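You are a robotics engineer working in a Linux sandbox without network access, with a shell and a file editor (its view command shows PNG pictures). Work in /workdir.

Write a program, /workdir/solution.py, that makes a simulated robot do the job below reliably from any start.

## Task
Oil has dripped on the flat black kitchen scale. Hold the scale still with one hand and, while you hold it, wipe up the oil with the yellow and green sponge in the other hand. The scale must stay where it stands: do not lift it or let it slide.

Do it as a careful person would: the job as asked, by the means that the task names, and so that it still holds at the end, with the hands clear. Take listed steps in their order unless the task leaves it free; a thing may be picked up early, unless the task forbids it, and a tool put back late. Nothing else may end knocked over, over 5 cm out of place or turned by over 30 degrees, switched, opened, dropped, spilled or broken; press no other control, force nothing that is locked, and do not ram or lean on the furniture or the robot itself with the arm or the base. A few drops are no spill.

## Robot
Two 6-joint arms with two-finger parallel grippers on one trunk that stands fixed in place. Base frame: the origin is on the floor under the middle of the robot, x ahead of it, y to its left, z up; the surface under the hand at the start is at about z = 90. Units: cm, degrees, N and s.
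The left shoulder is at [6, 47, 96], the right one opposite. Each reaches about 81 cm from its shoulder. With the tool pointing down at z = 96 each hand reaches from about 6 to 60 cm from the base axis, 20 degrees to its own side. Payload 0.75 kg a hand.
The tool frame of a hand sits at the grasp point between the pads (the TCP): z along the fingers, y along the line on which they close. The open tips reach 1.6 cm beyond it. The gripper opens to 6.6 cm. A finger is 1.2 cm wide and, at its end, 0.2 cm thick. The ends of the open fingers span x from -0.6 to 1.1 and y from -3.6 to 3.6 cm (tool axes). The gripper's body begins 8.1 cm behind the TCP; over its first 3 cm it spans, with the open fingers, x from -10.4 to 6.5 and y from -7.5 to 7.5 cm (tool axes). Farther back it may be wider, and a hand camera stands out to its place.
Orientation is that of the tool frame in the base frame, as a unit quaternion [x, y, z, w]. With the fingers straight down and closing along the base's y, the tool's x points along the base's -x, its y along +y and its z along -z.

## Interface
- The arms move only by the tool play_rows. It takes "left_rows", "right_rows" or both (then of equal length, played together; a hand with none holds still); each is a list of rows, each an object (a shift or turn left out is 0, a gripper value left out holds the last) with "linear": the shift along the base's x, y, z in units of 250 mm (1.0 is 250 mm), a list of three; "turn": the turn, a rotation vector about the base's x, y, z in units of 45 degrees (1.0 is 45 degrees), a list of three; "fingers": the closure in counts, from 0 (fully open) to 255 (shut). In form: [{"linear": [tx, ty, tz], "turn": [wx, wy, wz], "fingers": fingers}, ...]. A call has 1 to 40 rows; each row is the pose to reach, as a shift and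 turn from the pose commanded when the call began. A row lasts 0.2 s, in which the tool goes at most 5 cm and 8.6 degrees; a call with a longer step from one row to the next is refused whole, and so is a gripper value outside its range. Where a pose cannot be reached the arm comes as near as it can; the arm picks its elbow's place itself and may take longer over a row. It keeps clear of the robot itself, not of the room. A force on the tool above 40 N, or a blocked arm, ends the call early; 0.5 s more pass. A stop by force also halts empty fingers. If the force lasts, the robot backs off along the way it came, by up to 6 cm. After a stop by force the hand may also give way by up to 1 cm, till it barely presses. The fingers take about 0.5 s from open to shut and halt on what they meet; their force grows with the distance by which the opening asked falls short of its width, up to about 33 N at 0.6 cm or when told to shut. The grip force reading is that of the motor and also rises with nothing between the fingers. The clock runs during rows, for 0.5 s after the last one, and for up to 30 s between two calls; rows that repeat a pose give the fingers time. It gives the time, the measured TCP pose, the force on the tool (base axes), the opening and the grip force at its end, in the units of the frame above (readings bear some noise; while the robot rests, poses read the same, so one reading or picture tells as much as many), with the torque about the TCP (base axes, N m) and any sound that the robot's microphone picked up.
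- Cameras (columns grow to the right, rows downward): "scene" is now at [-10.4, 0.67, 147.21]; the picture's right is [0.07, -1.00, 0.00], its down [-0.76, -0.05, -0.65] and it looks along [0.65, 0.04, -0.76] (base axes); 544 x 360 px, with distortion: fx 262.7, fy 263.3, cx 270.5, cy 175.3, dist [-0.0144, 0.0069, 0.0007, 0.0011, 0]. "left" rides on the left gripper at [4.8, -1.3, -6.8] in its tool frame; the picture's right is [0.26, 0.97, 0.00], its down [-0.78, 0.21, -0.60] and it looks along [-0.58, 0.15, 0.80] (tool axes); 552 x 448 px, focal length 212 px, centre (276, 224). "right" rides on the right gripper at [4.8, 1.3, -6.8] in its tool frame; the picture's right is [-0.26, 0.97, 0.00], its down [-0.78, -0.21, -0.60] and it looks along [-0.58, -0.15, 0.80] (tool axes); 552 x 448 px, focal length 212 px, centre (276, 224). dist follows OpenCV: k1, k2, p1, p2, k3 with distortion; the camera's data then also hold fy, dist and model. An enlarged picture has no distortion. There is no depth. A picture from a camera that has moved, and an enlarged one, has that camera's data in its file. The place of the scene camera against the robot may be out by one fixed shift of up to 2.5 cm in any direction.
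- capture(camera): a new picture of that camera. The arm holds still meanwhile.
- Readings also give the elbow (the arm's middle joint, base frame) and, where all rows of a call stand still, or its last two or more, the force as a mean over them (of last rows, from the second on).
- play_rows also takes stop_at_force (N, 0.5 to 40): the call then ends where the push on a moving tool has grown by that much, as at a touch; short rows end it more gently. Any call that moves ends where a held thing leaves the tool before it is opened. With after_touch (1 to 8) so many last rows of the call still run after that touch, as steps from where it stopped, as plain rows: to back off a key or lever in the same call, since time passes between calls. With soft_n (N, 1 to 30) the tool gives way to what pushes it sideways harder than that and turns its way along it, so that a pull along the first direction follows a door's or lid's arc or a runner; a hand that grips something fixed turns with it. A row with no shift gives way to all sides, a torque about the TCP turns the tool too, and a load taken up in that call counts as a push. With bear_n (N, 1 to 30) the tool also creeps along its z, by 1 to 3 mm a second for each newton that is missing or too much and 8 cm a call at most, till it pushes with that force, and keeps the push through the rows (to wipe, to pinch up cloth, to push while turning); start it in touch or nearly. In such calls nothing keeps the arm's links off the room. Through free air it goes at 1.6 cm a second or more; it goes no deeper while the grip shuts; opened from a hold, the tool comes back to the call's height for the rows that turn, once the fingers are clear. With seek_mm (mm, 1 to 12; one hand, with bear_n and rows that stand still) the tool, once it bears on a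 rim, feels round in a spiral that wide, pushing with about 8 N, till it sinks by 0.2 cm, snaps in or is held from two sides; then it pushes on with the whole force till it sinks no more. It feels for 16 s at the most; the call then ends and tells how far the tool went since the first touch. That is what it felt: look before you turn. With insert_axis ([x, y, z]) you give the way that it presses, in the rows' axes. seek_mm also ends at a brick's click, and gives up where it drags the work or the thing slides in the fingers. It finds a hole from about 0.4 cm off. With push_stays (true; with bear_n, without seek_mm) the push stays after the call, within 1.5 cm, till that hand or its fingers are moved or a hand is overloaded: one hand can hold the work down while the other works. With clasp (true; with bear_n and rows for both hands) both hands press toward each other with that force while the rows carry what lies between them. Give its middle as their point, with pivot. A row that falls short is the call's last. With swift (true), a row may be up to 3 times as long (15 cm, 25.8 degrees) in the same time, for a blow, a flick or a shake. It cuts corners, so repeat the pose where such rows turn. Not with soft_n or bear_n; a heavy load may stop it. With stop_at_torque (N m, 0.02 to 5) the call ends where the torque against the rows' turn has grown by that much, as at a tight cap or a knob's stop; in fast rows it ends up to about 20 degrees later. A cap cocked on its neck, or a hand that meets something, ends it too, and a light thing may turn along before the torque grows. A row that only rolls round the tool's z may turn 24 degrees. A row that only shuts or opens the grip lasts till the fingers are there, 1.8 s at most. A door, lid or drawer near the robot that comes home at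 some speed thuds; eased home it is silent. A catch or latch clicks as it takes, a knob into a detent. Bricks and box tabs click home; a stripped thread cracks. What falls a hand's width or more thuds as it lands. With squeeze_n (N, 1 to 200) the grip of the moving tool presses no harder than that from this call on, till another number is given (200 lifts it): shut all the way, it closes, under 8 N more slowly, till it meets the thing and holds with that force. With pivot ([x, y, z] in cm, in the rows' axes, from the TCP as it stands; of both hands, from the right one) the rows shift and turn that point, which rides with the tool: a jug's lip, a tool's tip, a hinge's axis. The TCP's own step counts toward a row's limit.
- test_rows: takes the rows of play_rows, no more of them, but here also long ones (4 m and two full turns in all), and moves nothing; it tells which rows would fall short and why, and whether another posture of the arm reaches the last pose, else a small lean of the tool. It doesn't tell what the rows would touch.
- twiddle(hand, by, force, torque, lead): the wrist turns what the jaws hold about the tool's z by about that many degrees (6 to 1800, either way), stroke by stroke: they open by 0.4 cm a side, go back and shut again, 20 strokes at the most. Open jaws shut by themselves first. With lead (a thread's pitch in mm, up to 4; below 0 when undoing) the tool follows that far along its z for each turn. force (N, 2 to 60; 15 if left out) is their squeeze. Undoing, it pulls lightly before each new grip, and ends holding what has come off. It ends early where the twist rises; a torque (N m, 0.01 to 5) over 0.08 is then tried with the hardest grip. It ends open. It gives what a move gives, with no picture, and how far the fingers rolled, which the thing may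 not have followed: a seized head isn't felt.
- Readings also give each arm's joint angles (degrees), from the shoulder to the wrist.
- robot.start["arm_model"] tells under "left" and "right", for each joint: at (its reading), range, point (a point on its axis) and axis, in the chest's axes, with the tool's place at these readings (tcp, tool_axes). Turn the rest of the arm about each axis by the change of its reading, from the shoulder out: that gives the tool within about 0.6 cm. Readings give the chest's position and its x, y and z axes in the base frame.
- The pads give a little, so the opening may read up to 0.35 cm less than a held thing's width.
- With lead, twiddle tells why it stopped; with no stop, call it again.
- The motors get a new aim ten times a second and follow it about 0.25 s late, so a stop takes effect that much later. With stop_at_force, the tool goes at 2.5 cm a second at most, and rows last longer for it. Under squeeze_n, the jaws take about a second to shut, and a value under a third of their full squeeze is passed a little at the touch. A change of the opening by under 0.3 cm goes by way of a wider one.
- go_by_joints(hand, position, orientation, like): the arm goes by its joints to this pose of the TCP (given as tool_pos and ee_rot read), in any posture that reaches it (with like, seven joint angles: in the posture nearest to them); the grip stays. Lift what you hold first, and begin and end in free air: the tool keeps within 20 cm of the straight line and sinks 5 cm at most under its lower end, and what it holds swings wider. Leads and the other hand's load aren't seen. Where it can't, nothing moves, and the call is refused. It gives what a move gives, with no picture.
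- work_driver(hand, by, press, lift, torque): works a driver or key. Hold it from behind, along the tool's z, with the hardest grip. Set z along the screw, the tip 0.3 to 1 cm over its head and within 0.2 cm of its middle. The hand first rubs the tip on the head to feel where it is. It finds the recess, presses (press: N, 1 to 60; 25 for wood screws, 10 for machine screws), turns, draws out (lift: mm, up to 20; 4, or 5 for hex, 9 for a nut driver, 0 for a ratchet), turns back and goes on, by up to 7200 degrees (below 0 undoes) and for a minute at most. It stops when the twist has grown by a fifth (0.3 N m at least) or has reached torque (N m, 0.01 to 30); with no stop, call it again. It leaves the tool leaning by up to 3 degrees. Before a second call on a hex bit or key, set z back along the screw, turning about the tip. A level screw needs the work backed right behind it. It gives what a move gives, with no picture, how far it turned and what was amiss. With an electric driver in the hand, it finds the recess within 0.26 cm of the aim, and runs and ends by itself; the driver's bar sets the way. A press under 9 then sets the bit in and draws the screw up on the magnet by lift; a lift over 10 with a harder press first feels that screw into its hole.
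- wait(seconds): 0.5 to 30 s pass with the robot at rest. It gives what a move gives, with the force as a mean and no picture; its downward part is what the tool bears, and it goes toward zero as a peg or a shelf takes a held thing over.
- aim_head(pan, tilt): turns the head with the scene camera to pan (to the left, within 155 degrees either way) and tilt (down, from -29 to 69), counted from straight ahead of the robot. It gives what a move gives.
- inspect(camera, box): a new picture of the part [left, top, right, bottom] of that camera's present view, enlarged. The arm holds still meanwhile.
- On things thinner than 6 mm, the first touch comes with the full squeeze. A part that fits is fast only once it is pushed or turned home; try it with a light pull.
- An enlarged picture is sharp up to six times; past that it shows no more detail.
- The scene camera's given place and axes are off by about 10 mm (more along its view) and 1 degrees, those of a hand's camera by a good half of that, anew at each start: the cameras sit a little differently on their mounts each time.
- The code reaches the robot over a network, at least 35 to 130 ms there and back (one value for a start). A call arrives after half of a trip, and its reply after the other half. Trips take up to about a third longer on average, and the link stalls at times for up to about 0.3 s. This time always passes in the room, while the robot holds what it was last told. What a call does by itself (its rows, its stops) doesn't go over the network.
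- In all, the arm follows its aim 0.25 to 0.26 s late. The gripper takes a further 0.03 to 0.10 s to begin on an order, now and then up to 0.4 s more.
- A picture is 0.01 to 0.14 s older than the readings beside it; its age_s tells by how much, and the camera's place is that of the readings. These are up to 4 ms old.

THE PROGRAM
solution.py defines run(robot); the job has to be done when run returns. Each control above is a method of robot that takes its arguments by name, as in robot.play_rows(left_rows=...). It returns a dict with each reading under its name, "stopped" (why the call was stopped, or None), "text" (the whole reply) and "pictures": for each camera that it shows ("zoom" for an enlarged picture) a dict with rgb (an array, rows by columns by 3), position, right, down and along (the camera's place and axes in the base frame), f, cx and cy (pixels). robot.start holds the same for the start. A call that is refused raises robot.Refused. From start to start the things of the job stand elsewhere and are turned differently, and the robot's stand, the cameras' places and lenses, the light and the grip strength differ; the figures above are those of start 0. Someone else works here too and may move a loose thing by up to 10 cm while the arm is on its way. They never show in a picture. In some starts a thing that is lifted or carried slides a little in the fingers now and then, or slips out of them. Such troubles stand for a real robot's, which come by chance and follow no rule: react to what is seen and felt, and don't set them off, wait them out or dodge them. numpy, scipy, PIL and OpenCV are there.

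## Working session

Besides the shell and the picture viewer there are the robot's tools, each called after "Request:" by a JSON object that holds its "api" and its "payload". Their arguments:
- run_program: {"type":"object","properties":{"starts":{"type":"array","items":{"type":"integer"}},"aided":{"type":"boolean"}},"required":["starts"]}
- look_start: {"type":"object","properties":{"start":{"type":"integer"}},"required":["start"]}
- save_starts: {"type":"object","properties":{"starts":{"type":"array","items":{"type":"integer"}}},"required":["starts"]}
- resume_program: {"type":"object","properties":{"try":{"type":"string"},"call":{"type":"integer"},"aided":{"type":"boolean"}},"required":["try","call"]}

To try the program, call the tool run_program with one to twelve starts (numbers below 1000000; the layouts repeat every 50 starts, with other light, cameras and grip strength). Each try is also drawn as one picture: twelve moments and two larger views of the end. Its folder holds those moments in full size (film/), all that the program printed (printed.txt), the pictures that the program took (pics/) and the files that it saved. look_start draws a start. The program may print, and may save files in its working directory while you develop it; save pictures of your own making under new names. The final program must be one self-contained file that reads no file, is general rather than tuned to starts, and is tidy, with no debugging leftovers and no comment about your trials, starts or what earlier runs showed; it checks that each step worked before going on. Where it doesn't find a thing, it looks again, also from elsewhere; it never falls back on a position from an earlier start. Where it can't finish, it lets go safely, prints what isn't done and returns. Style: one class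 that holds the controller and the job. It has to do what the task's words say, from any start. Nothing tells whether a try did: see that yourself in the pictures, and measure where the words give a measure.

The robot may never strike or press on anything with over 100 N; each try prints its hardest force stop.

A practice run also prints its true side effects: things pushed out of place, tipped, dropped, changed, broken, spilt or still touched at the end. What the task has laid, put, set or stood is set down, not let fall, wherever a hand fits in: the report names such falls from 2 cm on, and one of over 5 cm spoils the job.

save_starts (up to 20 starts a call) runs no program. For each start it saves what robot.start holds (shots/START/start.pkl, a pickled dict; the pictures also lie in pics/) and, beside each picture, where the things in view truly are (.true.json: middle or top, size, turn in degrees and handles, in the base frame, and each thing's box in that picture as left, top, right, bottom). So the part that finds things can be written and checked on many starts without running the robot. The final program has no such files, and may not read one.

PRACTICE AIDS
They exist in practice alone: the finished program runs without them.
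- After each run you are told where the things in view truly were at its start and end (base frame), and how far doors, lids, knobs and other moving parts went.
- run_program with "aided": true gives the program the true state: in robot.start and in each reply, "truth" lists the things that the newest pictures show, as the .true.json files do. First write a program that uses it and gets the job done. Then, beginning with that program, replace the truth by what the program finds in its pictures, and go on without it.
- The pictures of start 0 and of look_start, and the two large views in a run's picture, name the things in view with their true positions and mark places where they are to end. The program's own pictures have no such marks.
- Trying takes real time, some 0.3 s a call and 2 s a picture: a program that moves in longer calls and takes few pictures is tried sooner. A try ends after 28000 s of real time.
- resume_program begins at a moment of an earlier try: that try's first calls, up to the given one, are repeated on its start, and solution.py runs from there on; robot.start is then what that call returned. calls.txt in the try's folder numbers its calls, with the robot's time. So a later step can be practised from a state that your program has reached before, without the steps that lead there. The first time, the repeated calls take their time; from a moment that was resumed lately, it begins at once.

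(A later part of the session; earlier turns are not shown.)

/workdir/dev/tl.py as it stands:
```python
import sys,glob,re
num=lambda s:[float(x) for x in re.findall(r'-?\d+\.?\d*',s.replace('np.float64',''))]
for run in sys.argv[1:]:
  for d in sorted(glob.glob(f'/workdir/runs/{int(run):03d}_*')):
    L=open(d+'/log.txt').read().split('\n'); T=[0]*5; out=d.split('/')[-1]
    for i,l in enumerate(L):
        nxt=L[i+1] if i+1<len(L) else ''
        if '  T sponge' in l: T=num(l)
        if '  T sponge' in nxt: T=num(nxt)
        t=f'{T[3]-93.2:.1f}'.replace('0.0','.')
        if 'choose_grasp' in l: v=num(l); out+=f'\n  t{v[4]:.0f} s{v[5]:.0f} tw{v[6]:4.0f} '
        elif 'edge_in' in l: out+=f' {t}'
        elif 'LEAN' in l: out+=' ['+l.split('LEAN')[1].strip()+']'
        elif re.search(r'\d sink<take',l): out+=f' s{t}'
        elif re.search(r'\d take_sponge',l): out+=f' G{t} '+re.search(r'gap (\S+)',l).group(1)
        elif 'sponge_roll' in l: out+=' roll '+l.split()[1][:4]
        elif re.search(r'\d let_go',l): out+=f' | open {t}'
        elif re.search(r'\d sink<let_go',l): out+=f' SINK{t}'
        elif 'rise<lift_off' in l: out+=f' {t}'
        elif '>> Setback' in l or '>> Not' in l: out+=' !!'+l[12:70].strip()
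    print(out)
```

```bash
cd /workdir; python dev/tl.py 52
```

```text
052_start103
  t32 s1 tw  17  . . . . . . 0.3 [-3.5 h -1.2] . . !!a finger caught the sponge's edge
  t32 s1 tw  12  . . . . . 0.1 0.3 [-2.4 h -1.1] s1.0 s3.3 G3.4 2.37 !!the fingers did not close on the sponge's flanks !!the sponge did not lie flat
  t32 s1 tw   9  . . . . . 0.1 0.4 [-3.8 h -1.1] . . !!a finger caught the sponge's edge
  t32 s1 tw  13  . . . . . 0.2 0.5 [-4.4 h -1.2] [ignored] s1.0 s3.3 G3.3 2.38 !!the fingers did not close on the sponge's flanks !!the sponge did not lie flat
052_start113
  t40 s1 tw   9  . . . . . 0.4 0.7 [-7.1 h -1.1] . . !!a finger caught the sponge's edge
  t40 s1 tw  10  . . s. . . . 0.3 0.6 [-5.9 h -1.1] . . !!a finger caught the sponge's edge
  t40 s1 tw  10  . . . . . 0.2 0.5 [-4.6 h -1.1] [ignored] s0.9 s3.4 G3.3 2.38 !!the fingers did not close on the sponge's flanks !!the sponge did not lie flat
  t40 s-1 tw  -2  !!the sponge has moved or tipped
  t40 s-1 tw  -2  !!the sponge does not lie where it was expected
052_start37
  t32 s1 tw  18  . . . . . . 0.8 [-7.9 h -1.2] . . !!a finger caught the sponge's edge
  t32 s1 tw  17  . . . . . . . [-0.3 h -1.3] s. s. G. 4.73 roll 3.31 | open . . . .
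  t32 s1 tw  14  . . . . . 0.2 0.5 [-5.9 h -1.2] . . !!a finger caught the sponge's edge
  t32 s1 tw  13  . . . . . . . [0.2 h -1.2] s. s. G. 4.73 roll 2.53 | open . . . .
  t32 s1 tw  15  . . . . . 0.3 0.4 [-4.2 h -1.1] [ignored] s1.0 s1.1 s0.5 G0.4 4.85 roll 5.12 | open . . . .
  t32 s1 tw  15  . . . . . . . [-0.1 h -1.2] s. s. G. 4.69 roll 2.31 | open . . . .
```

```bash
cd /workdir; cat dev/mk.sh; wc -l dev/core.py dev/plan.py dev/job.py; cat dev/job.py
```

```text
#!/bin/sh
cd /workdir; cat dev/core.py dev/plan.py dev/job.py > dev/all.py; grep -v '#DBG' dev/all.py > dev/clean.py
case "$1" in clean) cp dev/clean.py solution.py;; peek) cat dev/all.py dev/debug.py > solution.py;; *) cat dev/clean.py dev/debug.py > solution.py;; esac
python -c "import ast;ast.parse(open('solution.py').read())"; wc -l solution.py
  366 dev/core.py
  169 dev/plan.py
  479 dev/job.py
 1014 total


class Job:
    """Holds the scale down with the left hand and wipes it with the sponge in the right.

    Where the oil is beyond the right arm's reach the hands swap parts, and the right one hands the sponge over.
    """

    def __init__(self, robot):
        self.robot = robot
        self.state = robot.start
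        self.mount = {}
        self.scene = None
        self.scale_seen = None
        self.scale = None
        self.stain = None
        self.holder = 'left'
        self.holder_body = np.zeros((0, 3))
        self.hand = 'right'  # the hand that has the sponge in its charge
        self.tilt = None
        self.home = {}  # the sponge as each hand first found it
        self.carrying = False
        self.held_azimuth = None

    # Controller

    def position(self, hand):
        return np.array(self.state[f'{hand}_tool_pos'], float)

    def rotation(self, hand):
        return Rot.from_quat(self.state[f'{hand}_ee_rot'])

    def azimuth(self):
        """Which way the fingers with the sponge lean."""
        return bearing(self.rotation(self.hand).apply([0, 1, 0])) - 90

    def gap(self, hand):
        return self.state[f'{hand}_finger_gap']

    def holding(self):
        return bool(self.state.get(f'{self.holder}_still pressing with'))

    def play(self, hand, rows, **options):
        self.state = self.robot.play_rows(**{f'{hand}_rows': rows}, **options)
        if self.carrying:
            self.held_azimuth = self.azimuth()
            if self.gap(self.hand) < EMPTY_GAP:
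                self.carrying = False
                raise RuntimeError('the sponge slipped out of the fingers')
        if self.state['stopped']:
            raise RuntimeError(f"the {hand} hand was stopped: {self.state['stopped']}")

    def move(self, hand, position, rot, pace=3.0, within=0.5, tries=3, **grip):
        """Goes straight to a pose and makes up for what the soft joints leave undone."""
        position = reachable(hand, position, rot)
        for _ in range(tries):
            shift = position - self.position(hand)
            twist = (rot * self.rotation(hand).inv()).as_rotvec(degrees=True)
            count = min(39, int(max(np.linalg.norm(shift) / pace, np.linalg.norm(twist) / 6.5)) + 1)
            self.play(hand, [{'linear': (t * shift / 25).tolist(), 'turn': (t * twist / 45).tolist(), **grip}
                             for t in [*np.arange(1, count + 1) / count, 1]])
            miss = np.linalg.norm(position - self.position(hand))
            if miss < within:
                return
        if miss > 4:
            raise RuntimeError(f'the {hand} hand did not get where it was sent')

    def press(self, hand, force, path, **options):
        """Bears down with a force while following a path of shifts."""
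        rows = [{'linear': (np.asarray(shift) / 25).tolist()} for shift in path]
        self.play(hand, rows, bear_n=force, insert_axis=[0, 0, -1], **options)

    def rise(self, hand, height):
        x, y, z = self.position(hand)
        if z < height - 0.6:
            self.move(hand, np.array([x, y, height]), self.rotation(hand), pace=1.5, within=0.8, tries=4)

    def park(self, hand):
        """Takes an empty hand up and to its side."""
        if hand == self.hand and self.gap(hand) < OPENING - 0.3:
            self.play(hand, [{'fingers': 0}] * 3)
        self.rise(hand, TABLE_Z + 12)
        turned = (self.rotation(hand) * pointing(0, 0).inv()).magnitude() > 0.1
        if turned or np.linalg.norm(self.position(hand) - PARK[hand]) > 2:
            self.move(hand, PARK[hand], pointing(0, 0), within=2, fingers=0)

    def make_way(self):
        """The left hand gets to the sponge's place only with the right one out of the way."""
        if self.hand == 'left':
            self.park('right')

    # Seeing

    def picture(self, camera):
        return self.robot.capture(camera=camera)['pictures'][camera]

    def look(self, hand):
        return hand_view(self.picture(hand), self.position(hand), self.rotation(hand), self.mount[hand], self.gap(hand))

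    def views(self, hand):
        """Views of the worktop from one place after another."""
        for pan, tilt in HEAD_AIMS:
            self.robot.aim_head(pan=pan, tilt=tilt)
            self.scene = self.picture('scene')
            yield self.scene
        self.move(hand, LOOKOUT[hand], pointing(0, 0), within=2)
        view = self.look(hand)
        self.park(hand)
        yield view

    def close_view(self, at):
        middle = project(self.scene, at)
        half = np.array([20, 13.3]) * self.scene['f'] / ((at - self.scene['position']) @ self.scene['along'])
        box = np.clip([middle - half, middle + half], 0, self.scene['rgb'].shape[1::-1])
        return self.robot.inspect(camera='scene', box=box.astype(int).ravel().tolist())['pictures']['zoom']

    def locate_scale(self):
        for view in self.views(self.holder):
            fit = find_scale(view, (44, 5), (20, 32), range(0, 360, 5))
            if fit['score'] > 0.6 and fit['match'] > 0.5:
                fit = fit_scale(self.close_view(fit['pose'][:3]), fit['pose'])
                if fit['score'] < 0.5:
                    continue
                self.scale_seen = fit['pose']
                self.scale = np.array([*fit['pose'][:2], SCALE_TOP, fit['pose'][3]])
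                patches = find_oil(fit)
                if self.stain is None and patches and len(patches[0]) > 100:
                    self.stain = patches[0]
                if self.stain is not None:
                    return
        raise RuntimeError('no scale with oil on it was found')

    def sponge_area(self):
        return 38, self.scale[1] + 10 * SIDE[self.hand]

    def locate_sponge(self):
        """The sponge's pose; None if it is not seen lying flat."""
        for view in self.views(self.hand):
            fit = find_sponge(view, self.sponge_area(), 42)
            if fit and fit['score'] > 0.7:
                return np.array([*fit['pose'][:2], SPONGE_TOP, fit['pose'][3]])
        return None

    def oil_left(self):
        """What is left of the oil; also makes sure that the scale stands where it stood."""
        fit = fit_scale(self.close_view(self.scale_seen[:3]), self.scale_seen)
        if fit['score'] < 0.4 or np.linalg.norm(fit['pose'][:2] - self.scale_seen[:2]) > 1.5:
            self.park(self.holder)
            raise RuntimeError('the scale is not seen where it stood')
        stain = cKDTree(self.stain)
        return [patch for patch in find_oil(fit) if stain.query(patch)[0].min() < 1.5]

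    # The job

    def prepare(self):
        """Parks the hands, measures how their cameras sit and gives each its part."""
        for hand in PARK:
            if hand not in self.mount:
                self.park(hand)
                shift, score = calibrate(self.picture(hand), self.position(hand), self.rotation(hand), self.gap(hand))
                self.mount[hand] = shift if score > 0.5 else np.zeros(3)
        if self.tilt is None:
            self.locate_scale()
            if np.linalg.norm(self.stain_middle() - SHOULDER['right']) > WIPING_REACH:
                self.holder, self.tilt = 'right', HAND_OVER_TILT

    def stain_middle(self):
        return place(self.scale, (self.stain.min(0) + self.stain.max(0)) / 2)

    def hold_scale(self):
        """Sets the shut fingers on the scale near its rim and leaves them pressing down."""
        hand = self.holder
        if self.carrying:
            self.stand_by()
        else:
            self.park(self.hand)
        self.park(hand)
        self.locate_scale()
        pose, oil, fit = self.scale, self.stain_middle(), None
        spot, rot = choose_hold(hand, pose, oil, self.tilt or choose_tilt(self.hand, oil), self.scene['position'])
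        offset = -FINGERTIP * rot.apply(UP)
        for height in (13, 6):
            self.move(hand, place(pose, spot) + offset + height * UP, rot, within=1)
            view, yaws = self.look(hand), pose[3] + np.arange(-8, 9, 4)
            fit = fit_scale(view, pose, fit['tip']) if fit else find_scale(view, pose, (6, 6), yaws)
            if fit['score'] < 0.6 or abs(fit['pose'][2] - SCALE_TOP) > 2:
                raise RuntimeError(f'the {hand} camera does not see the scale where it was expected')
            pose = fit['pose']
        self.play(hand, [{'fingers': 255}] * 3)
        touch = place(pose, spot) + offset
        self.move(hand, touch + 1.2 * UP, rot, pace=1.2, within=0.4)
        self.press(hand, HOLD_N, np.zeros((14, 3)), push_stays=True)
        if not self.holding() or abs(self.position(hand)[2] - touch[2]) > 1.2:
            self.park(hand)
            raise RuntimeError(f'the {hand} fingers did not come to rest on the scale')
        self.scale = np.array([*pose[:2], SCALE_TOP, pose[3]])
        self.holder_body = self.position(hand) + rot.apply(gripper(0))
        self.tilt = self.tilt or choose_tilt(self.hand, self.stain_middle())

    def sighted(self, sponge, fit):
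        """The sponge, brought up to date with a fit from the hand's present pose."""
        yaw = sponge['pose'][3] + wrap(fit['pose'][3] - sponge['pose'][3], 180)
        return {**sponge, 'pose': np.array([*fit['pose'][:3], yaw]), 'tip': fit['tip'],
                'axis': self.rotation(self.hand).apply(UP)}

    def expected(self, sponge):
        """The pose in which the hand's camera should now see the sponge."""
        return sponge['pose'] - [*drift(sponge, self.rotation(self.hand)), 0]

    def search_sponge(self, sponge):
        """Finds the sponge with the hand's camera, near where it should lie."""
        fit = find_sponge(self.look(self.hand), sponge['pose'], 14)
        if not fit or fit['score'] < 0.6 or np.linalg.norm((fit['pose'] - sponge['pose'])[:2]) > 5:
            raise RuntimeError('the sponge does not lie where it was expected')
        return self.sighted(sponge, fit)

    def follow_sponge(self, sponge):
        """Looks at the sponge from close by; it has to lie flat and very nearly as expected."""
        expected = self.expected(sponge)
        fit = fit_sponge(self.look(self.hand), expected, sponge['tip'])
        if not lies_flat(fit, sponge, expected[2]) or np.any(np.abs(fit['pose'] - expected) > [2.5, 2.5, 1.2, 25]):
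            raise RuntimeError('the sponge has moved or tipped')
        return self.sighted(sponge, fit)

    def lean_of(self, sponge):
        """By how many degrees the sponge has been tipped toward a flank since it was last sighted."""
        fit = fit_sponge(self.look(self.hand), self.expected(sponge), sponge['tip'])
        return (fit['tip'] - sponge['tip']) @ heading(sponge['pose'][3])[:2]

    def tip_height(self, sponge):
        """How high the leading fingertip is above the sponge's top."""
        finger = (tipping(sponge['tip']) * self.rotation(self.hand)).apply(leading_tip(sponge['side']))
        return self.position(self.hand)[2] + finger[2] - self.expected(sponge)[2]

    def move_beside(self, sponge, way, **options):
        self.move(self.hand, *aimed(sponge, *beside(sponge, *way)), **options)

    def edge_in(self, sponge, ways):
        """Takes the leading fingertip along in short steps, never upward: that would tip the sponge."""
        for height, aside, roll in ways:
            self.move_beside(sponge, (min(height, self.tip_height(sponge)), aside, roll), pace=0.3, tries=1)

    def sink(self, sponge, height):
        """Lowers the leading fingertip to a height above the sponge's top, without passing it."""
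        for _ in range(5):
            excess = self.tip_height(sponge) - height
            if excess < 0.3 or self.state[f'{self.hand}_contact_force'][2] > BLOCKED_N:
                return
            self.play(self.hand, [{'linear': [0, 0, -0.8 * excess * t / 25]} for t in (1 / 3, 2 / 3, 1, 1)])

    def rake(self, point, way, rot, path):
        """Takes both fingertips along a path, given as distances along a way and heights from a point."""
        for along, height in path:
            position = point + along * way + height * UP - FINGERTIP * rot.apply(UP)
            self.move(self.hand, position, rot, pace=0.7, tries=1)

    def draw_near(self, sponge, distance):
        """Hooks two fingertips behind the sponge's far side and slides it toward the robot."""
        middle, yaw = sponge['pose'][:3], sponge['pose'][3]
        quarters = round((bearing(middle - SHOULDER[self.hand]) / 2 - yaw) / 90)
        azimuth, half = yaw + 90 * quarters, SPONGE_SIZE[quarters % 2] / 2
        out = heading(azimuth)
        rot = pointing(azimuth, least_tilt(self.hand, middle + (half + 2) * out + 4 * UP, azimuth, 28))
        self.move(self.hand, middle + 6 * UP, rot, within=1, fingers=150)
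        self.rake(self.search_sponge(sponge)['pose'][:3] + half * out, out, rot,
                  ((2.8, 3), (2.8, 1), (2, -0.6), (1.5, -1.2), (1.6 - distance / 2, -1.4), (1.6 - distance, -1.6),
                   (3 - distance, -1), (3.5 - distance, 4)))

    def topple_sponge(self):
        """Pushes a sponge that stands on its flank over, so that it lies green side up again."""
        near = find_colours(self.scene, self.sponge_area(), (16, 42))
        if near is None:
            raise RuntimeError('the sponge was not found')
        radial = bearing(near - SHOULDER[self.hand])
        self.move(self.hand, near - 2 * heading(radial) + 13 * UP, pointing(radial, 0), within=1.5)
        standing = find_standing_sponge(self.look(self.hand), near)
        if standing is None:
            raise RuntimeError('the sponge was not found')
        middle, way = standing
        azimuth = radial + wrap(bearing(way) - radial, 180)
        rot = pointing(azimuth, least_tilt(self.hand, middle + 4 * heading(azimuth), azimuth, 28))
        self.move(self.hand, middle + 7 * UP, rot, within=1, fingers=150)
        self.rake(middle, way, rot, ((-4.5, 3), (-4.5, -1), (0, -1.2), (4, -1), (4, 3)))

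    def hover_over_sponge(self):
        """Finds the sponge from afar, brings the open hand over it and looks again."""
        self.make_way()
        self.park(self.hand)
        pose = self.locate_sponge()
        if pose is None:
            self.topple_sponge()
            raise RuntimeError('the sponge did not lie flat')
        scale = place(self.scale, block(*[(-side / 2, side / 2) for side in SCALE_SIZE], (0, 0)))
        obstacles = cKDTree(np.concatenate([scale, self.holder_body]) if self.holding() else scale)
        sponge = choose_grasp(self.hand, pose, self.tilt, obstacles, self.held_azimuth)
        self.move_beside(sponge, HOVER[0], within=1.5)
        return self.search_sponge(sponge)

    def approach_sponge(self):
        """Hovers over the sponge, after drawing it nearer if it lies too far back."""
        for _ in range(3):
            sponge = self.hover_over_sponge()
            self.home.setdefault(self.hand, sponge)
            excess = too_far(self.hand, sponge)
            if excess <= 0:
                return sponge
            self.draw_near(sponge, min(excess + 1.5, 6))
        raise RuntimeError('the sponge lies too far back')

    def take_sponge(self):
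        """Pinches the sponge across its width and lifts it a little.

        The fingers open barely wider than the sponge, so one comes down beside it first and nudges it along,
        which leaves all the room to the other. The slanting run-up takes the slack out of the joints.
        """
        sponge = self.approach_sponge()
        for way in HOVER[1:]:
            self.move_beside(sponge, way, pace=1.2, within=0.6, tries=2)
            sponge = self.follow_sponge(sponge)
        self.edge_in(sponge, RUN_UP)
        self.sink(sponge, RUN_UP[-1][0])
        self.edge_in(sponge, NUDGE)
        sponge = self.follow_sponge(nudged(sponge))
        self.edge_in(sponge, LEVEL_OUT)
        if abs(self.lean_of(sponge)) > 2.5:
            self.edge_in(sponge, RUN_UP[::-1])
            raise RuntimeError("a finger caught the sponge's edge")
        self.sink(sponge, -GRIP_DEPTH - 0.15)
        self.play(self.hand, [{'fingers': 255}] * 3, squeeze_n=SQUEEZE_N)
        if self.gap(self.hand) < FIRM_GAP:
            raise RuntimeError("the fingers did not close on the sponge's flanks")
        self.carrying = True
        self.rise(self.hand, max(CARRY_Z, self.position(self.hand)[2] + 4))
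        roll = sponge_roll(self.picture(self.hand), self.azimuth())
        if roll is None or abs(roll) > 32 or not FIRM_GAP < self.gap(self.hand) < 5.8:
            self.set_down(sponge, np.clip(0.6 * (roll or 0), -40, 40))
            raise RuntimeError('the sponge did not sit well in the fingers')

    def set_down(self, sponge, roll=0.0):
        """Stands the sponge on its front edge and lets go, so that it sinks back flat; gives it as it then lies.

        A sponge that sits rolled in the grip is turned back by that roll, so that it cannot land on its side.
        """
        self.make_way()
        azimuth = sponge['pose'][3]
        position, rot = beside(sponge, -GRIP_DEPTH, (OPENING - SPONGE_SIZE[1]) / 2, 0)
        self.move(self.hand, *aimed(sponge, position + 4 * UP, rot), pace=2, within=1.5)
        edge = sponge['pose'][:3] + SPONGE_SIZE[0] / 2 * heading(azimuth) - (SPONGE_TOP - TABLE_Z) * UP
        dip = about(azimuth + 90, DIP) * about(azimuth, -roll)
        position, rot = edge + dip.apply(position - edge), dip * rot
        self.move(self.hand, *aimed(sponge, position + 2.2 * UP, rot), pace=2, within=1)
        self.move(self.hand, *aimed(sponge, position + 0.3 * UP, rot), pace=0.8, tries=1)
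        self.sink(sponge, (position + rot.apply(leading_tip(sponge['side'])) - sponge['pose'][:3])[2])
        return self.let_go(sponge)

    def let_go(self, sponge):
        """Opens the fingers and lifts them off. A sponge that clings to one is shed by sliding down its flank."""
        self.carrying = False
        self.play(self.hand, [{'fingers': 0}] * 4)
        for attempt in range(5):
            fit = self.lift_off(sponge)
            if fit:
                return self.sighted(sponge, fit)
            self.sink(sponge, -GRIP_DEPTH)
            if attempt:
                self.play(self.hand, [{'turn': (roll * heading(sponge['pose'][3]) / 45).tolist()} for roll in ROCKING])
        raise RuntimeError('the sponge does not come off the fingers')

    def lift_off(self, sponge):
        """Lifts the open fingers in steps; gives the sponge's fit, or None as soon as it does not lie flat."""
        for height in (-0.6, 1.5, 4.5):
            self.rise(self.hand, self.position(self.hand)[2] + height - self.tip_height(sponge))
            view, expected = self.look(self.hand), self.expected(sponge)
            fit = fit_sponge(view, expected, sponge['tip'])
            if not lies_flat(fit, sponge, expected[2]):
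                fit = find_sponge(view, expected, 10)
            if not lies_flat(fit, sponge, expected[2]):
                return None
        return fit

    def hand_over(self):
        """Lays the sponge down between the arms and gives it into the other hand's charge."""
        if not self.carrying:
            self.take_sponge()
        self.set_down(resting_place(laid(self.home[self.hand], *HAND_OVER, -90 * SIDE[self.hand]), self.scale))
        self.park(self.hand)
        self.hand, self.held_azimuth = OTHER[self.hand], None

    def wipe_azimuth(self):
        return bearing(self.stain_middle() - SHOULDER[self.hand])

    def stand_by(self):
        """Holds the sponge over the free worktop beside the scale, out of the head camera's way."""
        self.rise(self.hand, CARRY_Z)
        position = np.array([*(self.scale[:2] + STAND_BY[self.hand]), CARRY_Z])
        self.move(self.hand, position, pointing(self.wipe_azimuth(), self.tilt), pace=2, within=1)

    def wipe_round(self, patch):
        """Rubs the sponge once over the stain, shifted toward a patch of oil and clear of the button."""
        azimuth, middle = self.wipe_azimuth(), self.stain_middle()
        rot = pointing(azimuth, self.tilt)
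        toward = place(self.scale, (patch.min(0) + patch.max(0)) / 2) - middle
        corners = middle + toward * min(1, 1.5 / (np.linalg.norm(toward) + 1e-6)) + wiping_path(self.hand, azimuth)
        away = corners - place(self.scale, np.array([*BUTTON_AT, 0]))
        lack = np.maximum(2.8 - outside(turn(-azimuth).apply(away), SPONGE_SIZE, SPONGE_CORNER), 0)
        corners += away * (lack / np.linalg.norm(away, axis=1))[:, None]
        corners = np.array([reachable(self.hand, np.array([x, y, WIPE_Z]), rot) for x, y, _ in corners])
        self.move(self.hand, corners[0] + (CARRY_Z - WIPE_Z) * UP, rot, pace=2, within=1)
        self.move(self.hand, corners[0] + 0.7 * UP, rot, pace=1, within=0.7)
        if not self.holding():
            raise RuntimeError(f'the {self.holder} hand no longer holds the scale')
        self.press(self.hand, WIPE_N, np.zeros((8, 3)))
        self.press(self.hand, WIPE_N, pieces(corners, 0.8)[:, 1] - corners[0])

    def clean_scale(self):
        """Wipes until no oil is seen, and once more for the film that is too thin to see."""
        self.prepare()
        if self.hand == self.holder:
            self.hand_over()
        if self.hand == 'right' and not self.holding():
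            self.hold_scale()
        if not self.carrying:
            self.take_sponge()
        if not self.holding():
            self.hold_scale()
        looked_clean = False
        for _ in range(7):
            self.stand_by()
            patches = self.oil_left()
            if looked_clean and not patches:
                return
            looked_clean = not patches
            if self.gap(self.hand) < FIRM_GAP:
                self.set_down(resting_place(self.home[self.hand], self.scale))
                raise RuntimeError('the sponge has slid in the fingers')
            self.wipe_round(patches[0] if patches else self.stain)
        raise RuntimeError('oil is still seen on the scale')

    def return_sponge(self):
        """Sets the sponge down where it lay, and looks that it stayed there."""
        if not self.home:
            return
        if self.hand == 'left':
            self.hand_over()
        home = self.home['right']
        if not self.carrying:
            if in_place(self.hover_over_sponge(), home):
                return
            self.take_sponge()
        self.stand_by()
        if not in_place(self.set_down(resting_place(home, self.scale)), home):
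            raise RuntimeError('the sponge does not lie as it lay')

    def clear_hands(self):
        """Takes both hands away; a sponge that is still held is first set down beside the scale."""
        if self.carrying:
            self.carrying = False
            self.rise(self.hand, CARRY_Z)
            self.set_down(laid(self.home[self.hand], *(self.scale[:2] + STAND_BY[self.hand]), self.wipe_azimuth()))
        self.park(OTHER[self.hand])
        self.park(self.hand)

    def run(self):
        for step, attempts, what in ((self.clean_scale, 8, 'wiping up the oil'),
                                     (self.return_sponge, 6, 'putting the sponge back'),
                                     (self.clear_hands, 4, 'taking the hands away')):
            for _ in range(attempts):
                try:
                    step()
                    print(f'Done: {what}.')
                    break
                except (RuntimeError, self.robot.Refused) as setback:
                    print(f'Setback: {setback}.')
            else:
                print(f'Not done: {what}.')


def run(robot):
    Job(robot).run()
```

```bash
cd /workdir; cat dev/core.py
```

```text
"""Holds a kitchen scale down with one hand and wipes the oil off it with a sponge in the other.

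Units are cm, degrees and N. A pose of the scale or the sponge is (x, y, z, yaw) of the middle of its top.
A hand's camera is tipped by a few degrees against its reading; that "tip" is fitted along with each pose.
"""
import cv2
import numpy as np
from scipy import ndimage
from scipy.optimize import least_squares
from scipy.spatial import cKDTree
from scipy.spatial.transform import Rotation as Rot

UP = np.array([0.0, 0.0, 1.0])

# The worktop and the things on it; places on the scale are in its own frame.
TABLE_Z = 90.0
BACK_ROW_X = 53.0
SPONGE_SIZE, SPONGE_CORNER, SPONGE_TOP, SCOURER = (9.0, 6.0), 0.8, TABLE_Z + 3.2, 0.7
SCALE_SIZE, SCALE_CORNER, SCALE_TOP = (17.0, 22.0), 2.0, TABLE_Z + 1.8
DISPLAY_AT, DISPLAY_SIZE = (0.0, -8.5), (6.05, 2.45)
BUTTON_AT = (5.5, -8.6)

# The robot; FINGER is the outline of a fingertip in the tool frame.
FINGER = np.array([[1.05, 0.86, -0.4], [0.62, 0.03, 1.6], [-0.35, 0.0, 1.5], [-1.3, 0.25, -1.4]])
FINGERTIP, OPENING, WRIST, LINK = 1.6, 6.6, 20.0, 30.3
REACH, EASY_REACH, WIPING_REACH = 58.5, 57.8, 75.5
SIDE, OTHER = {'left': 1, 'right': -1}, {'left': 'right', 'right': 'left'}
SHOULDER = {'left': np.array([6.0, 47.0, 96.0]), 'right': np.array([6.0, -47.0, 96.0])}
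PARK = {'left': np.array([28.0, 33.0, 110.0]), 'right': np.array([28.0, -40.0, 110.0])}
LOOKOUT = {'left': np.array([28.0, 16.0, 114.0]), 'right': np.array([28.0, -20.0, 114.0])}
HEAD_AIMS = ((-5, 47), (-25, 52), (15, 42))

# Holding, gripping and letting go.
HOLD_N, WIPE_N, SQUEEZE_N, BLOCKED_N = 10, 2, 9, 18
GRIP_DEPTH, GRIP_BACK = 2.4, 0.9
EMPTY_GAP, FIRM_GAP = 0.25, 2.8
DIP = 30
ROCKING = (5, 10, 10, 5, 0, -5, -10, -10, -5, 0, 0)
HAND_OVER, HAND_OVER_TILT = (32.0, 0.0), 40

# The leading fingertip's way to the sponge: height above its top, distance from its flank, roll of the hand.
HOVER = ((8, 1.5, 20), (4, 2.6, 20), (1.3, 2.6, 20))
RUN_UP = ((0.2, 1.7, 20), (-0.6, 0.8, 20))
NUDGE = ((-0.6, -0.3, 18), (-0.7, -0.9, 13))
LEVEL_OUT = ((-0.7, -0.2, 11), (-0.9, -0.8, 4), (-1.3, -1.1, 0))

# Wiping. SWEEP is the hand's way over the stain: along the way it leans, and away from its own side.
# It has no forward stroke, in which the leaning fingertips would dig in.
WIPE_Z = SCALE_TOP + 2.5
CARRY_Z = WIPE_Z + 3.0
STAND_BY = {'left': np.array([-7.0, 20.0]), 'right': np.array([-7.0, -20.0])}
SWEEP = np.array([[0, -2, 0], [0, 1.5, 0], [-2.5, 3.3, 0], [-4, 3.3, 0], [-4, -2, 0]])


# Geometry

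def turn(degrees):
    return Rot.from_euler('z', degrees, degrees=True)


def heading(degrees):
    return turn(degrees).apply([1.0, 0.0, 0.0])


def bearing(vector):
    return np.degrees(np.arctan2(vector[1], vector[0]))


def wrap(degrees, period=360):
    return (degrees + period / 2) % period - period / 2


def about(azimuth, degrees):
    """A turn about a level axis."""
    return Rot.from_rotvec(degrees * heading(azimuth), degrees=True)


def tipping(tip):
    return Rot.from_rotvec([tip[0], tip[1], 0], degrees=True)


def pointing(azimuth, tilt, roll=0.0):
    """The attitude of a hand whose fingers lean from straight down toward an azimuth."""
    return Rot.from_euler('ZYZ', [azimuth, 180 - tilt, roll], degrees=True)


def place(pose, points):
    """Takes points from a thing's own frame to the base frame."""
    return points @ turn(pose[3]).as_matrix().T + pose[:3]


def grid(half_x, half_y, cell):
    x, y = (np.arange(-round(h / cell), round(h / cell) + 1) * cell for h in (half_x, half_y))
    return np.stack([*np.meshgrid(x, y), np.zeros((len(y), len(x)))], -1)


def block(*spans, cell=1.0):
    """Points that fill a box."""
    return np.stack(np.meshgrid(*[np.linspace(a, b, int((b - a) / cell) + 2) for a, b in spans]), -1).reshape(-1, 3)


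def outside(points, size, corner, at=(0.0, 0.0)):
    """Signed distance from a rounded rectangle."""
    q = np.abs(points[..., :2] - at) - np.array(size) / 2 + corner
    return np.linalg.norm(np.maximum(q, 0), axis=-1) + np.minimum(q.max(-1), 0) - corner


def pieces(line, length):
    """Cuts a line of points into segments of about a length."""
    points = [a + (b - a) * t for a, b in zip(line[:-1], line[1:])
              for t in np.linspace(0, 1, max(1, round(np.linalg.norm(b - a) / length)), endpoint=False)]
    points.append(line[-1])
    return np.stack([points[:-1], points[1:]], 1)


def rim(size, corner, length, at=(0.0, 0.0)):
    """The outline of a rounded rectangle, in segments."""
    line = [np.append((np.array(size) / 2 - corner) * sign + at, 0) + corner * heading(90 * k + a)
            for k, sign in enumerate([(1, 1), (-1, 1), (-1, -1), (1, -1)]) for a in (0, 30, 60, 90)]
    return pieces(np.array(line + line[:1]), length)


# Pictures

def project(view, points):
    ray = points - view['position']
    depth = np.maximum(ray @ view['along'], 0.1)
    x, y = ray @ view['right'] / depth, ray @ view['down'] / depth
    if view.get('dist') is not None:
        k1, k2, p1, p2 = view['dist'][:4]
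        r2 = x * x + y * y
        gain = 1 + k1 * r2 + k2 * r2 * r2
        x, y = x * gain + 2 * p1 * x * y + p2 * (r2 + 2 * x * x), y * gain + p1 * (r2 + 2 * y * y) + 2 * p2 * x * y
    return np.stack([view['cx'] + view['f'] * x, view['cy'] + view.get('fy', view['f']) * y], -1) - 0.5


def sample(image, pixels):
    """The image's values at these pixels; NaN outside it."""
    pixels = np.clip(pixels, -1e4, 1e4).astype(np.float32)
    return cv2.remap(image.astype(np.float32), pixels[..., 0], pixels[..., 1], cv2.INTER_LINEAR,
                     borderMode=cv2.BORDER_CONSTANT, borderValue=(np.nan,) * 3)


def tipped(view, tip):
    """The view of a camera that is tipped about its hand's grasp point."""
    r = tipping(tip)
    pivot = view.get('tcp', view['position'])
    return {**view, 'position': pivot + r.apply(view['position'] - pivot),
            **{k: r.apply(view[k]) for k in ('right', 'down', 'along')}}


def faces(view, pose, border, slope):
    """Which segments of a thing's border have their side wall turned toward the camera."""
    ends = place(np.array(pose), border)
    normal = np.cross(ends[:, 1] - ends[:, 0], UP)
    ray = view['position'] - ends.mean(1)
    return (normal * ray).sum(1) / np.linalg.norm(normal, axis=1) > slope * ray[:, 2]


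def fit_edges(feature, draw, guess, spread, reaches, step):
    """Fits the pixel segments draw(params) to where the feature falls, from their inner side, by a step or more.

    Gives the parameters and the share of the visible segments that lie on such an edge.
    """
    feature = cv2.GaussianBlur(feature.astype(np.float32), (0, 0), 0.7)
    guess = params = np.array(guess, float)
    for reach in reaches:
        ends = draw(params)
        middle, run = ends.mean(1), ends[:, 1] - ends[:, 0]
        normal = run[:, ::-1] * [-1, 1] / (np.linalg.norm(run, axis=1, keepdims=True) + 1e-9)
        shifts = np.arange(-reach - 1.5, reach + 1.6, 0.5)
        profile = sample(feature, middle[:, None] + shifts[:, None] * normal[:, None])
        drop = np.nan_to_num(profile[:, :-6] - profile[:, 6:])
        seen = np.isfinite(profile[:, len(shifts) // 2])
        peak = drop.max(1, keepdims=True)
        offset = shifts[3:-3][drop.argmax(1)][:, None]
        weight = np.maximum(drop - 0.6 * peak, 0) * (np.abs(shifts[3:-3] - offset) <= 2) + 1e-9
        offset = (weight * shifts[3:-3]).sum(1) / weight.sum(1)
        use = seen & (peak[:, 0] > step)
        if use.sum() < 12:
            return params, 0.0
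        goal = middle + offset[:, None] * normal

        def miss(p):
            return ((draw(p).mean(1) - goal) * normal).sum(1)[use]

        soft = max(0.7, reach / 4)
        params = least_squares(lambda p: np.r_[np.arcsinh(miss(p) / soft), 2 * (p - guess) / spread], params,
                               x_scale=spread, loss='soft_l1', max_nfev=15).x
    return params, (np.abs(miss(params)) < 1.5).sum() / seen.sum()


def fit_pose(view, feature, edges, guess, reaches, step):
    """Fits a thing's pose, and the tip of a hand's camera, to the thing's edges."""
    spread = np.array([3, 3, 1.5, 10, 4, 4] if 'tcp' in view else [3, 3, 1.5, 10, 0.01, 0.01], float)
    p, score = fit_edges(feature, lambda p: project(tipped(view, p[4:]), place(p, edges)), guess, spread, reaches, step)
    return {'pose': p[:4], 'tip': p[4:], 'score': score, 'view': tipped(view, p[4:])}


def finger_lines(gap):
    return [(FINGER + [0, gap / 2, 0]) * [1, side, 1] for side in (1, -1)]


def calibrate(picture, tcp, rot, gap):
    """Shift of a hand camera on its mount (tool axes), from where it sees the fingertips."""
    a, b = finger_lines(gap)
    edges = np.concatenate([pieces(a, 0.12), pieces(b[::-1], 0.12)])
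    matrix = rot.as_matrix()
    dark = -np.log(picture['rgb'].max(2) + 20.0)
    smooth = cv2.GaussianBlur(dark.astype(np.float32), (0, 0), 1.5)

    def draw(shift):
        return project(picture, tcp + (edges - shift) @ matrix.T)

    def contrast(shift):
        ends = draw(shift)
        run = ends[:, 1] - ends[:, 0]
        normal = 3 * run[:, ::-1] * [-1, 1] / np.linalg.norm(run, axis=1, keepdims=True)
        inner, outer = sample(smooth, np.stack([ends.mean(1) - normal, ends.mean(1) + normal]))
        return np.nansum(np.clip(inner - outer, -0.5, 0.5))

    axis = np.arange(-1.2, 1.21, 0.2)
    guess = max((np.array([x, y, z]) for x in axis for y in axis for z in axis[::2]), key=contrast)
    return fit_edges(dark, draw, guess, np.full(3, 0.5), (6, 4, 2, 2), 0.15)


def hand_view(picture, tcp, rot, shift, gap):
    """A hand camera's picture with its place corrected and the fingers blanked out."""
    view = {**picture, 'position': picture['position'] + rot.apply(shift), 'tcp': tcp}
    hidden = np.zeros(picture['rgb'].shape[:2], np.uint8)
    for line in finger_lines(gap):
        a, b, c, d = project(view, tcp + rot.apply(line))
        cv2.fillPoly(hidden, [np.int32([b + 12 * (a - b), b, c, c + 12 * (d - c)])], 1)
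    hidden = cv2.dilate(hidden, np.ones((13, 13), np.uint8))
    view['rgb'] = np.where(hidden[..., None], np.nan, picture['rgb']).astype(np.float32)
    return view


def green_and_yellow(rgb):
    r, g, b = np.moveaxis(cv2.GaussianBlur(rgb, (0, 0), 1), -1, 0)
    return np.uint8((g > 1.25 * r + 3) & (g > 1.15 * b + 3)), np.uint8((r > 0.9 * g) & (g > 1.5 * b + 5))


def colours_on(view, plane):
    return green_and_yellow(np.nan_to_num(sample(view['rgb'], project(view, plane))))


def fit_sponge(view, guess, tip=(0, 0)):
    """Refines the pose of the sponge's top from the outline of its green layer."""
    border = rim(SPONGE_SIZE, SPONGE_CORNER, 0.3)
    edges = border - SCOURER * UP * faces(view, guess, border, 0.1)[:, None, None]
    green = view['rgb'][..., 1].astype(np.float32) - view['rgb'][..., 0]
    return fit_pose(view, green, edges, [*guess, *tip], (24, 16, 10, 6, 3, 2), 8)


def find_sponge(view, near, radius):
    """The best fit among the green patches of about a sponge's size, or None."""
    cell = 0.2
    plane = grid(radius, radius, cell) + [near[0], near[1], SPONGE_TOP]
    count, labels, stats, _ = cv2.connectedComponentsWithStats(colours_on(view, plane)[0])
    areas = stats[:, cv2.CC_STAT_AREA] * cell ** 2 / np.prod(SPONGE_SIZE)
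    found = []
    for k in range(1, count):
        if 0.3 < areas[k] < 3:
            (x, y), (w, h), yaw = cv2.minAreaRect(plane[labels == k][:, :2].astype(np.float32))
            for across in (w < h, w >= h):
                found.append(fit_sponge(view, [x, y, SPONGE_TOP, yaw + 90 * across]))
                if found[-1]['score'] > 0.8:
                    break
    return max(found, key=lambda fit: fit['score'], default=None)


def largest_patch(mask, least):
    """The largest connected part of a mask; None if it has fewer cells than the least."""
    count, labels, stats, _ = cv2.connectedComponentsWithStats(mask)
    areas = stats[1:, cv2.CC_STAT_AREA]
    return labels == 1 + areas.argmax() if count > 1 and areas.max() >= least else None


def find_seam(green, yellow):
    """The mask of the longest seam between the sponge's layers, or None."""
    kernel = np.ones((9, 9), np.uint8)
    return largest_patch(cv2.dilate(green, kernel) & cv2.dilate(yellow, kernel), 400)


def main_bearing(points):
    """The direction of a line through the points, up to half a turn."""
    return wrap(bearing(np.linalg.svd(points - points.mean(0), full_matrices=False)[2][0]), 180)


def sponge_roll(picture, azimuth):
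    """Roll of a sponge between the fingers; None if its seam is not seen."""
    seam = find_seam(*green_and_yellow(picture['rgb']))
    if seam is None:
        return None
    rows, cols = np.nonzero(seam)
    rays = (picture['along'] * picture['f'] + np.outer(cols - picture['cx'], picture['right'])
            + np.outer(rows - picture['cy'], picture['down']))
    rays = turn(-azimuth).apply(rays)
    return main_bearing(rays[:, 1:] / np.maximum(rays[:, :1], 1))


def find_colours(view, near, spans):
    """About where a large patch of the sponge's colours is seen, or None."""
    plane = grid(*spans, 0.2) + [near[0], near[1], SPONGE_TOP]
    green, yellow = colours_on(view, plane)
    patch = largest_patch(green | yellow, 1000)
    return None if patch is None else plane[patch].mean(0)


def find_standing_sponge(view, near):
    """The seam's middle on top of a sponge that stands on its flank and the way its yellow side faces, or None."""
    plane = grid(12, 12, 0.1) + [near[0], near[1], TABLE_Z + SPONGE_SIZE[1]]
    green, yellow = colours_on(view, plane)
    seam = find_seam(green, yellow)
    if seam is None:
        return None
    middle, across = plane[seam].mean(0), heading(main_bearing(plane[seam]) + 90)
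    return middle, across * np.sign(across @ (plane[seam & (yellow > 0)].mean(0) - middle))


def fit_scale(view, guess, tip=(0, 0)):
    """Refines the pose of the scale's top from its far edges and its display."""
    border = rim(SCALE_SIZE, SCALE_CORNER, 0.6)
    edges = np.concatenate([border[~faces(view, guess, border, 0.02)],
                            rim(DISPLAY_SIZE, 0.01, 0.3, DISPLAY_AT)[:, ::-1]])
    return fit_pose(view, -np.log(view['rgb'][..., 1] + 20.0), edges, [*guess, *tip], (16, 10, 6, 3, 2), 0.25)


def find_scale(view, near, spans, yaws):
    """The place and yaw at which a dark slab with a bright display matches the picture best."""
    cell = 0.4
    light = np.log(view['rgb'].astype(np.float32)[..., 1] + 20)
    plane = grid(spans[0] + 16, spans[1] + 16, cell) + [near[0], near[1], SCALE_TOP]
    flat = sample(light, project(view, plane))
    dark, bright = np.nanpercentile(flat, [5, 85])
    flat = np.nan_to_num(np.clip((flat - (dark + bright) / 2) / (bright - dark) * 4, -1, 1)).astype(np.float32)
    best = (-np.inf, None)
    for yaw in yaws:
        local = grid(16, 16, cell) @ turn(yaw).as_matrix()
        gap, display = outside(local, SCALE_SIZE, SCALE_CORNER), outside(local, DISPLAY_SIZE, 0, DISPLAY_AT) < 0
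        pattern = np.where(display, 5.0, np.where(gap < 0, -1.0, gap < 3))
        match = cv2.matchTemplate(flat, pattern.astype(np.float32), cv2.TM_CCORR) / np.abs(pattern).sum()
        _, score, _, (col, row) = cv2.minMaxLoc(match)
        if score > best[0]:
            best = (score, [*plane[row + len(local) // 2, col + len(local) // 2], yaw])
    return {**fit_scale(view, best[1]), 'match': best[0]}


def find_oil(fit):
    """The yellowish patches and shiny drops on the scale's top, largest first, as points in the scale's frame."""
    cell, view = 0.1, fit['view']
    local = grid(SCALE_SIZE[0] / 2, SCALE_SIZE[1] / 2, cell)
    platform = (outside(local, SCALE_SIZE, SCALE_CORNER) < -1) & (local[..., 1] > DISPLAY_AT[1] + 2.2)
    top = np.nan_to_num(sample(view['rgb'], project(view, place(fit['pose'], local))))
    rgb = cv2.GaussianBlur(top, (0, 0), 1.5)
    tint = (rgb[..., 1] - rgb[..., 2]) / (rgb.mean(2) + 10)
    tint -= np.median(tint[platform])
    noise = 1.48 * np.median(np.abs(tint[platform]))
    shine = cv2.GaussianBlur(np.log(top.mean(2) + 10), (0, 0), 0.5)
    shine -= ndimage.median_filter(shine, 15)
    lettering, sponge = ndimage.maximum_filter(shine > 0.7, 11), ndimage.maximum_filter(tint > 0.3, 11)
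    drops = ndimage.binary_opening(shine > 0.12, np.ones((3, 3))) & ~lettering
    labels, count = ndimage.label(platform & ~sponge & (drops | (tint > max(0.05, 4 * noise))))
    patches = sorted((local[labels == k + 1] for k in range(count)), key=len, reverse=True)
    return [patch for patch in patches if len(patch) * cell ** 2 > 0.08]
```

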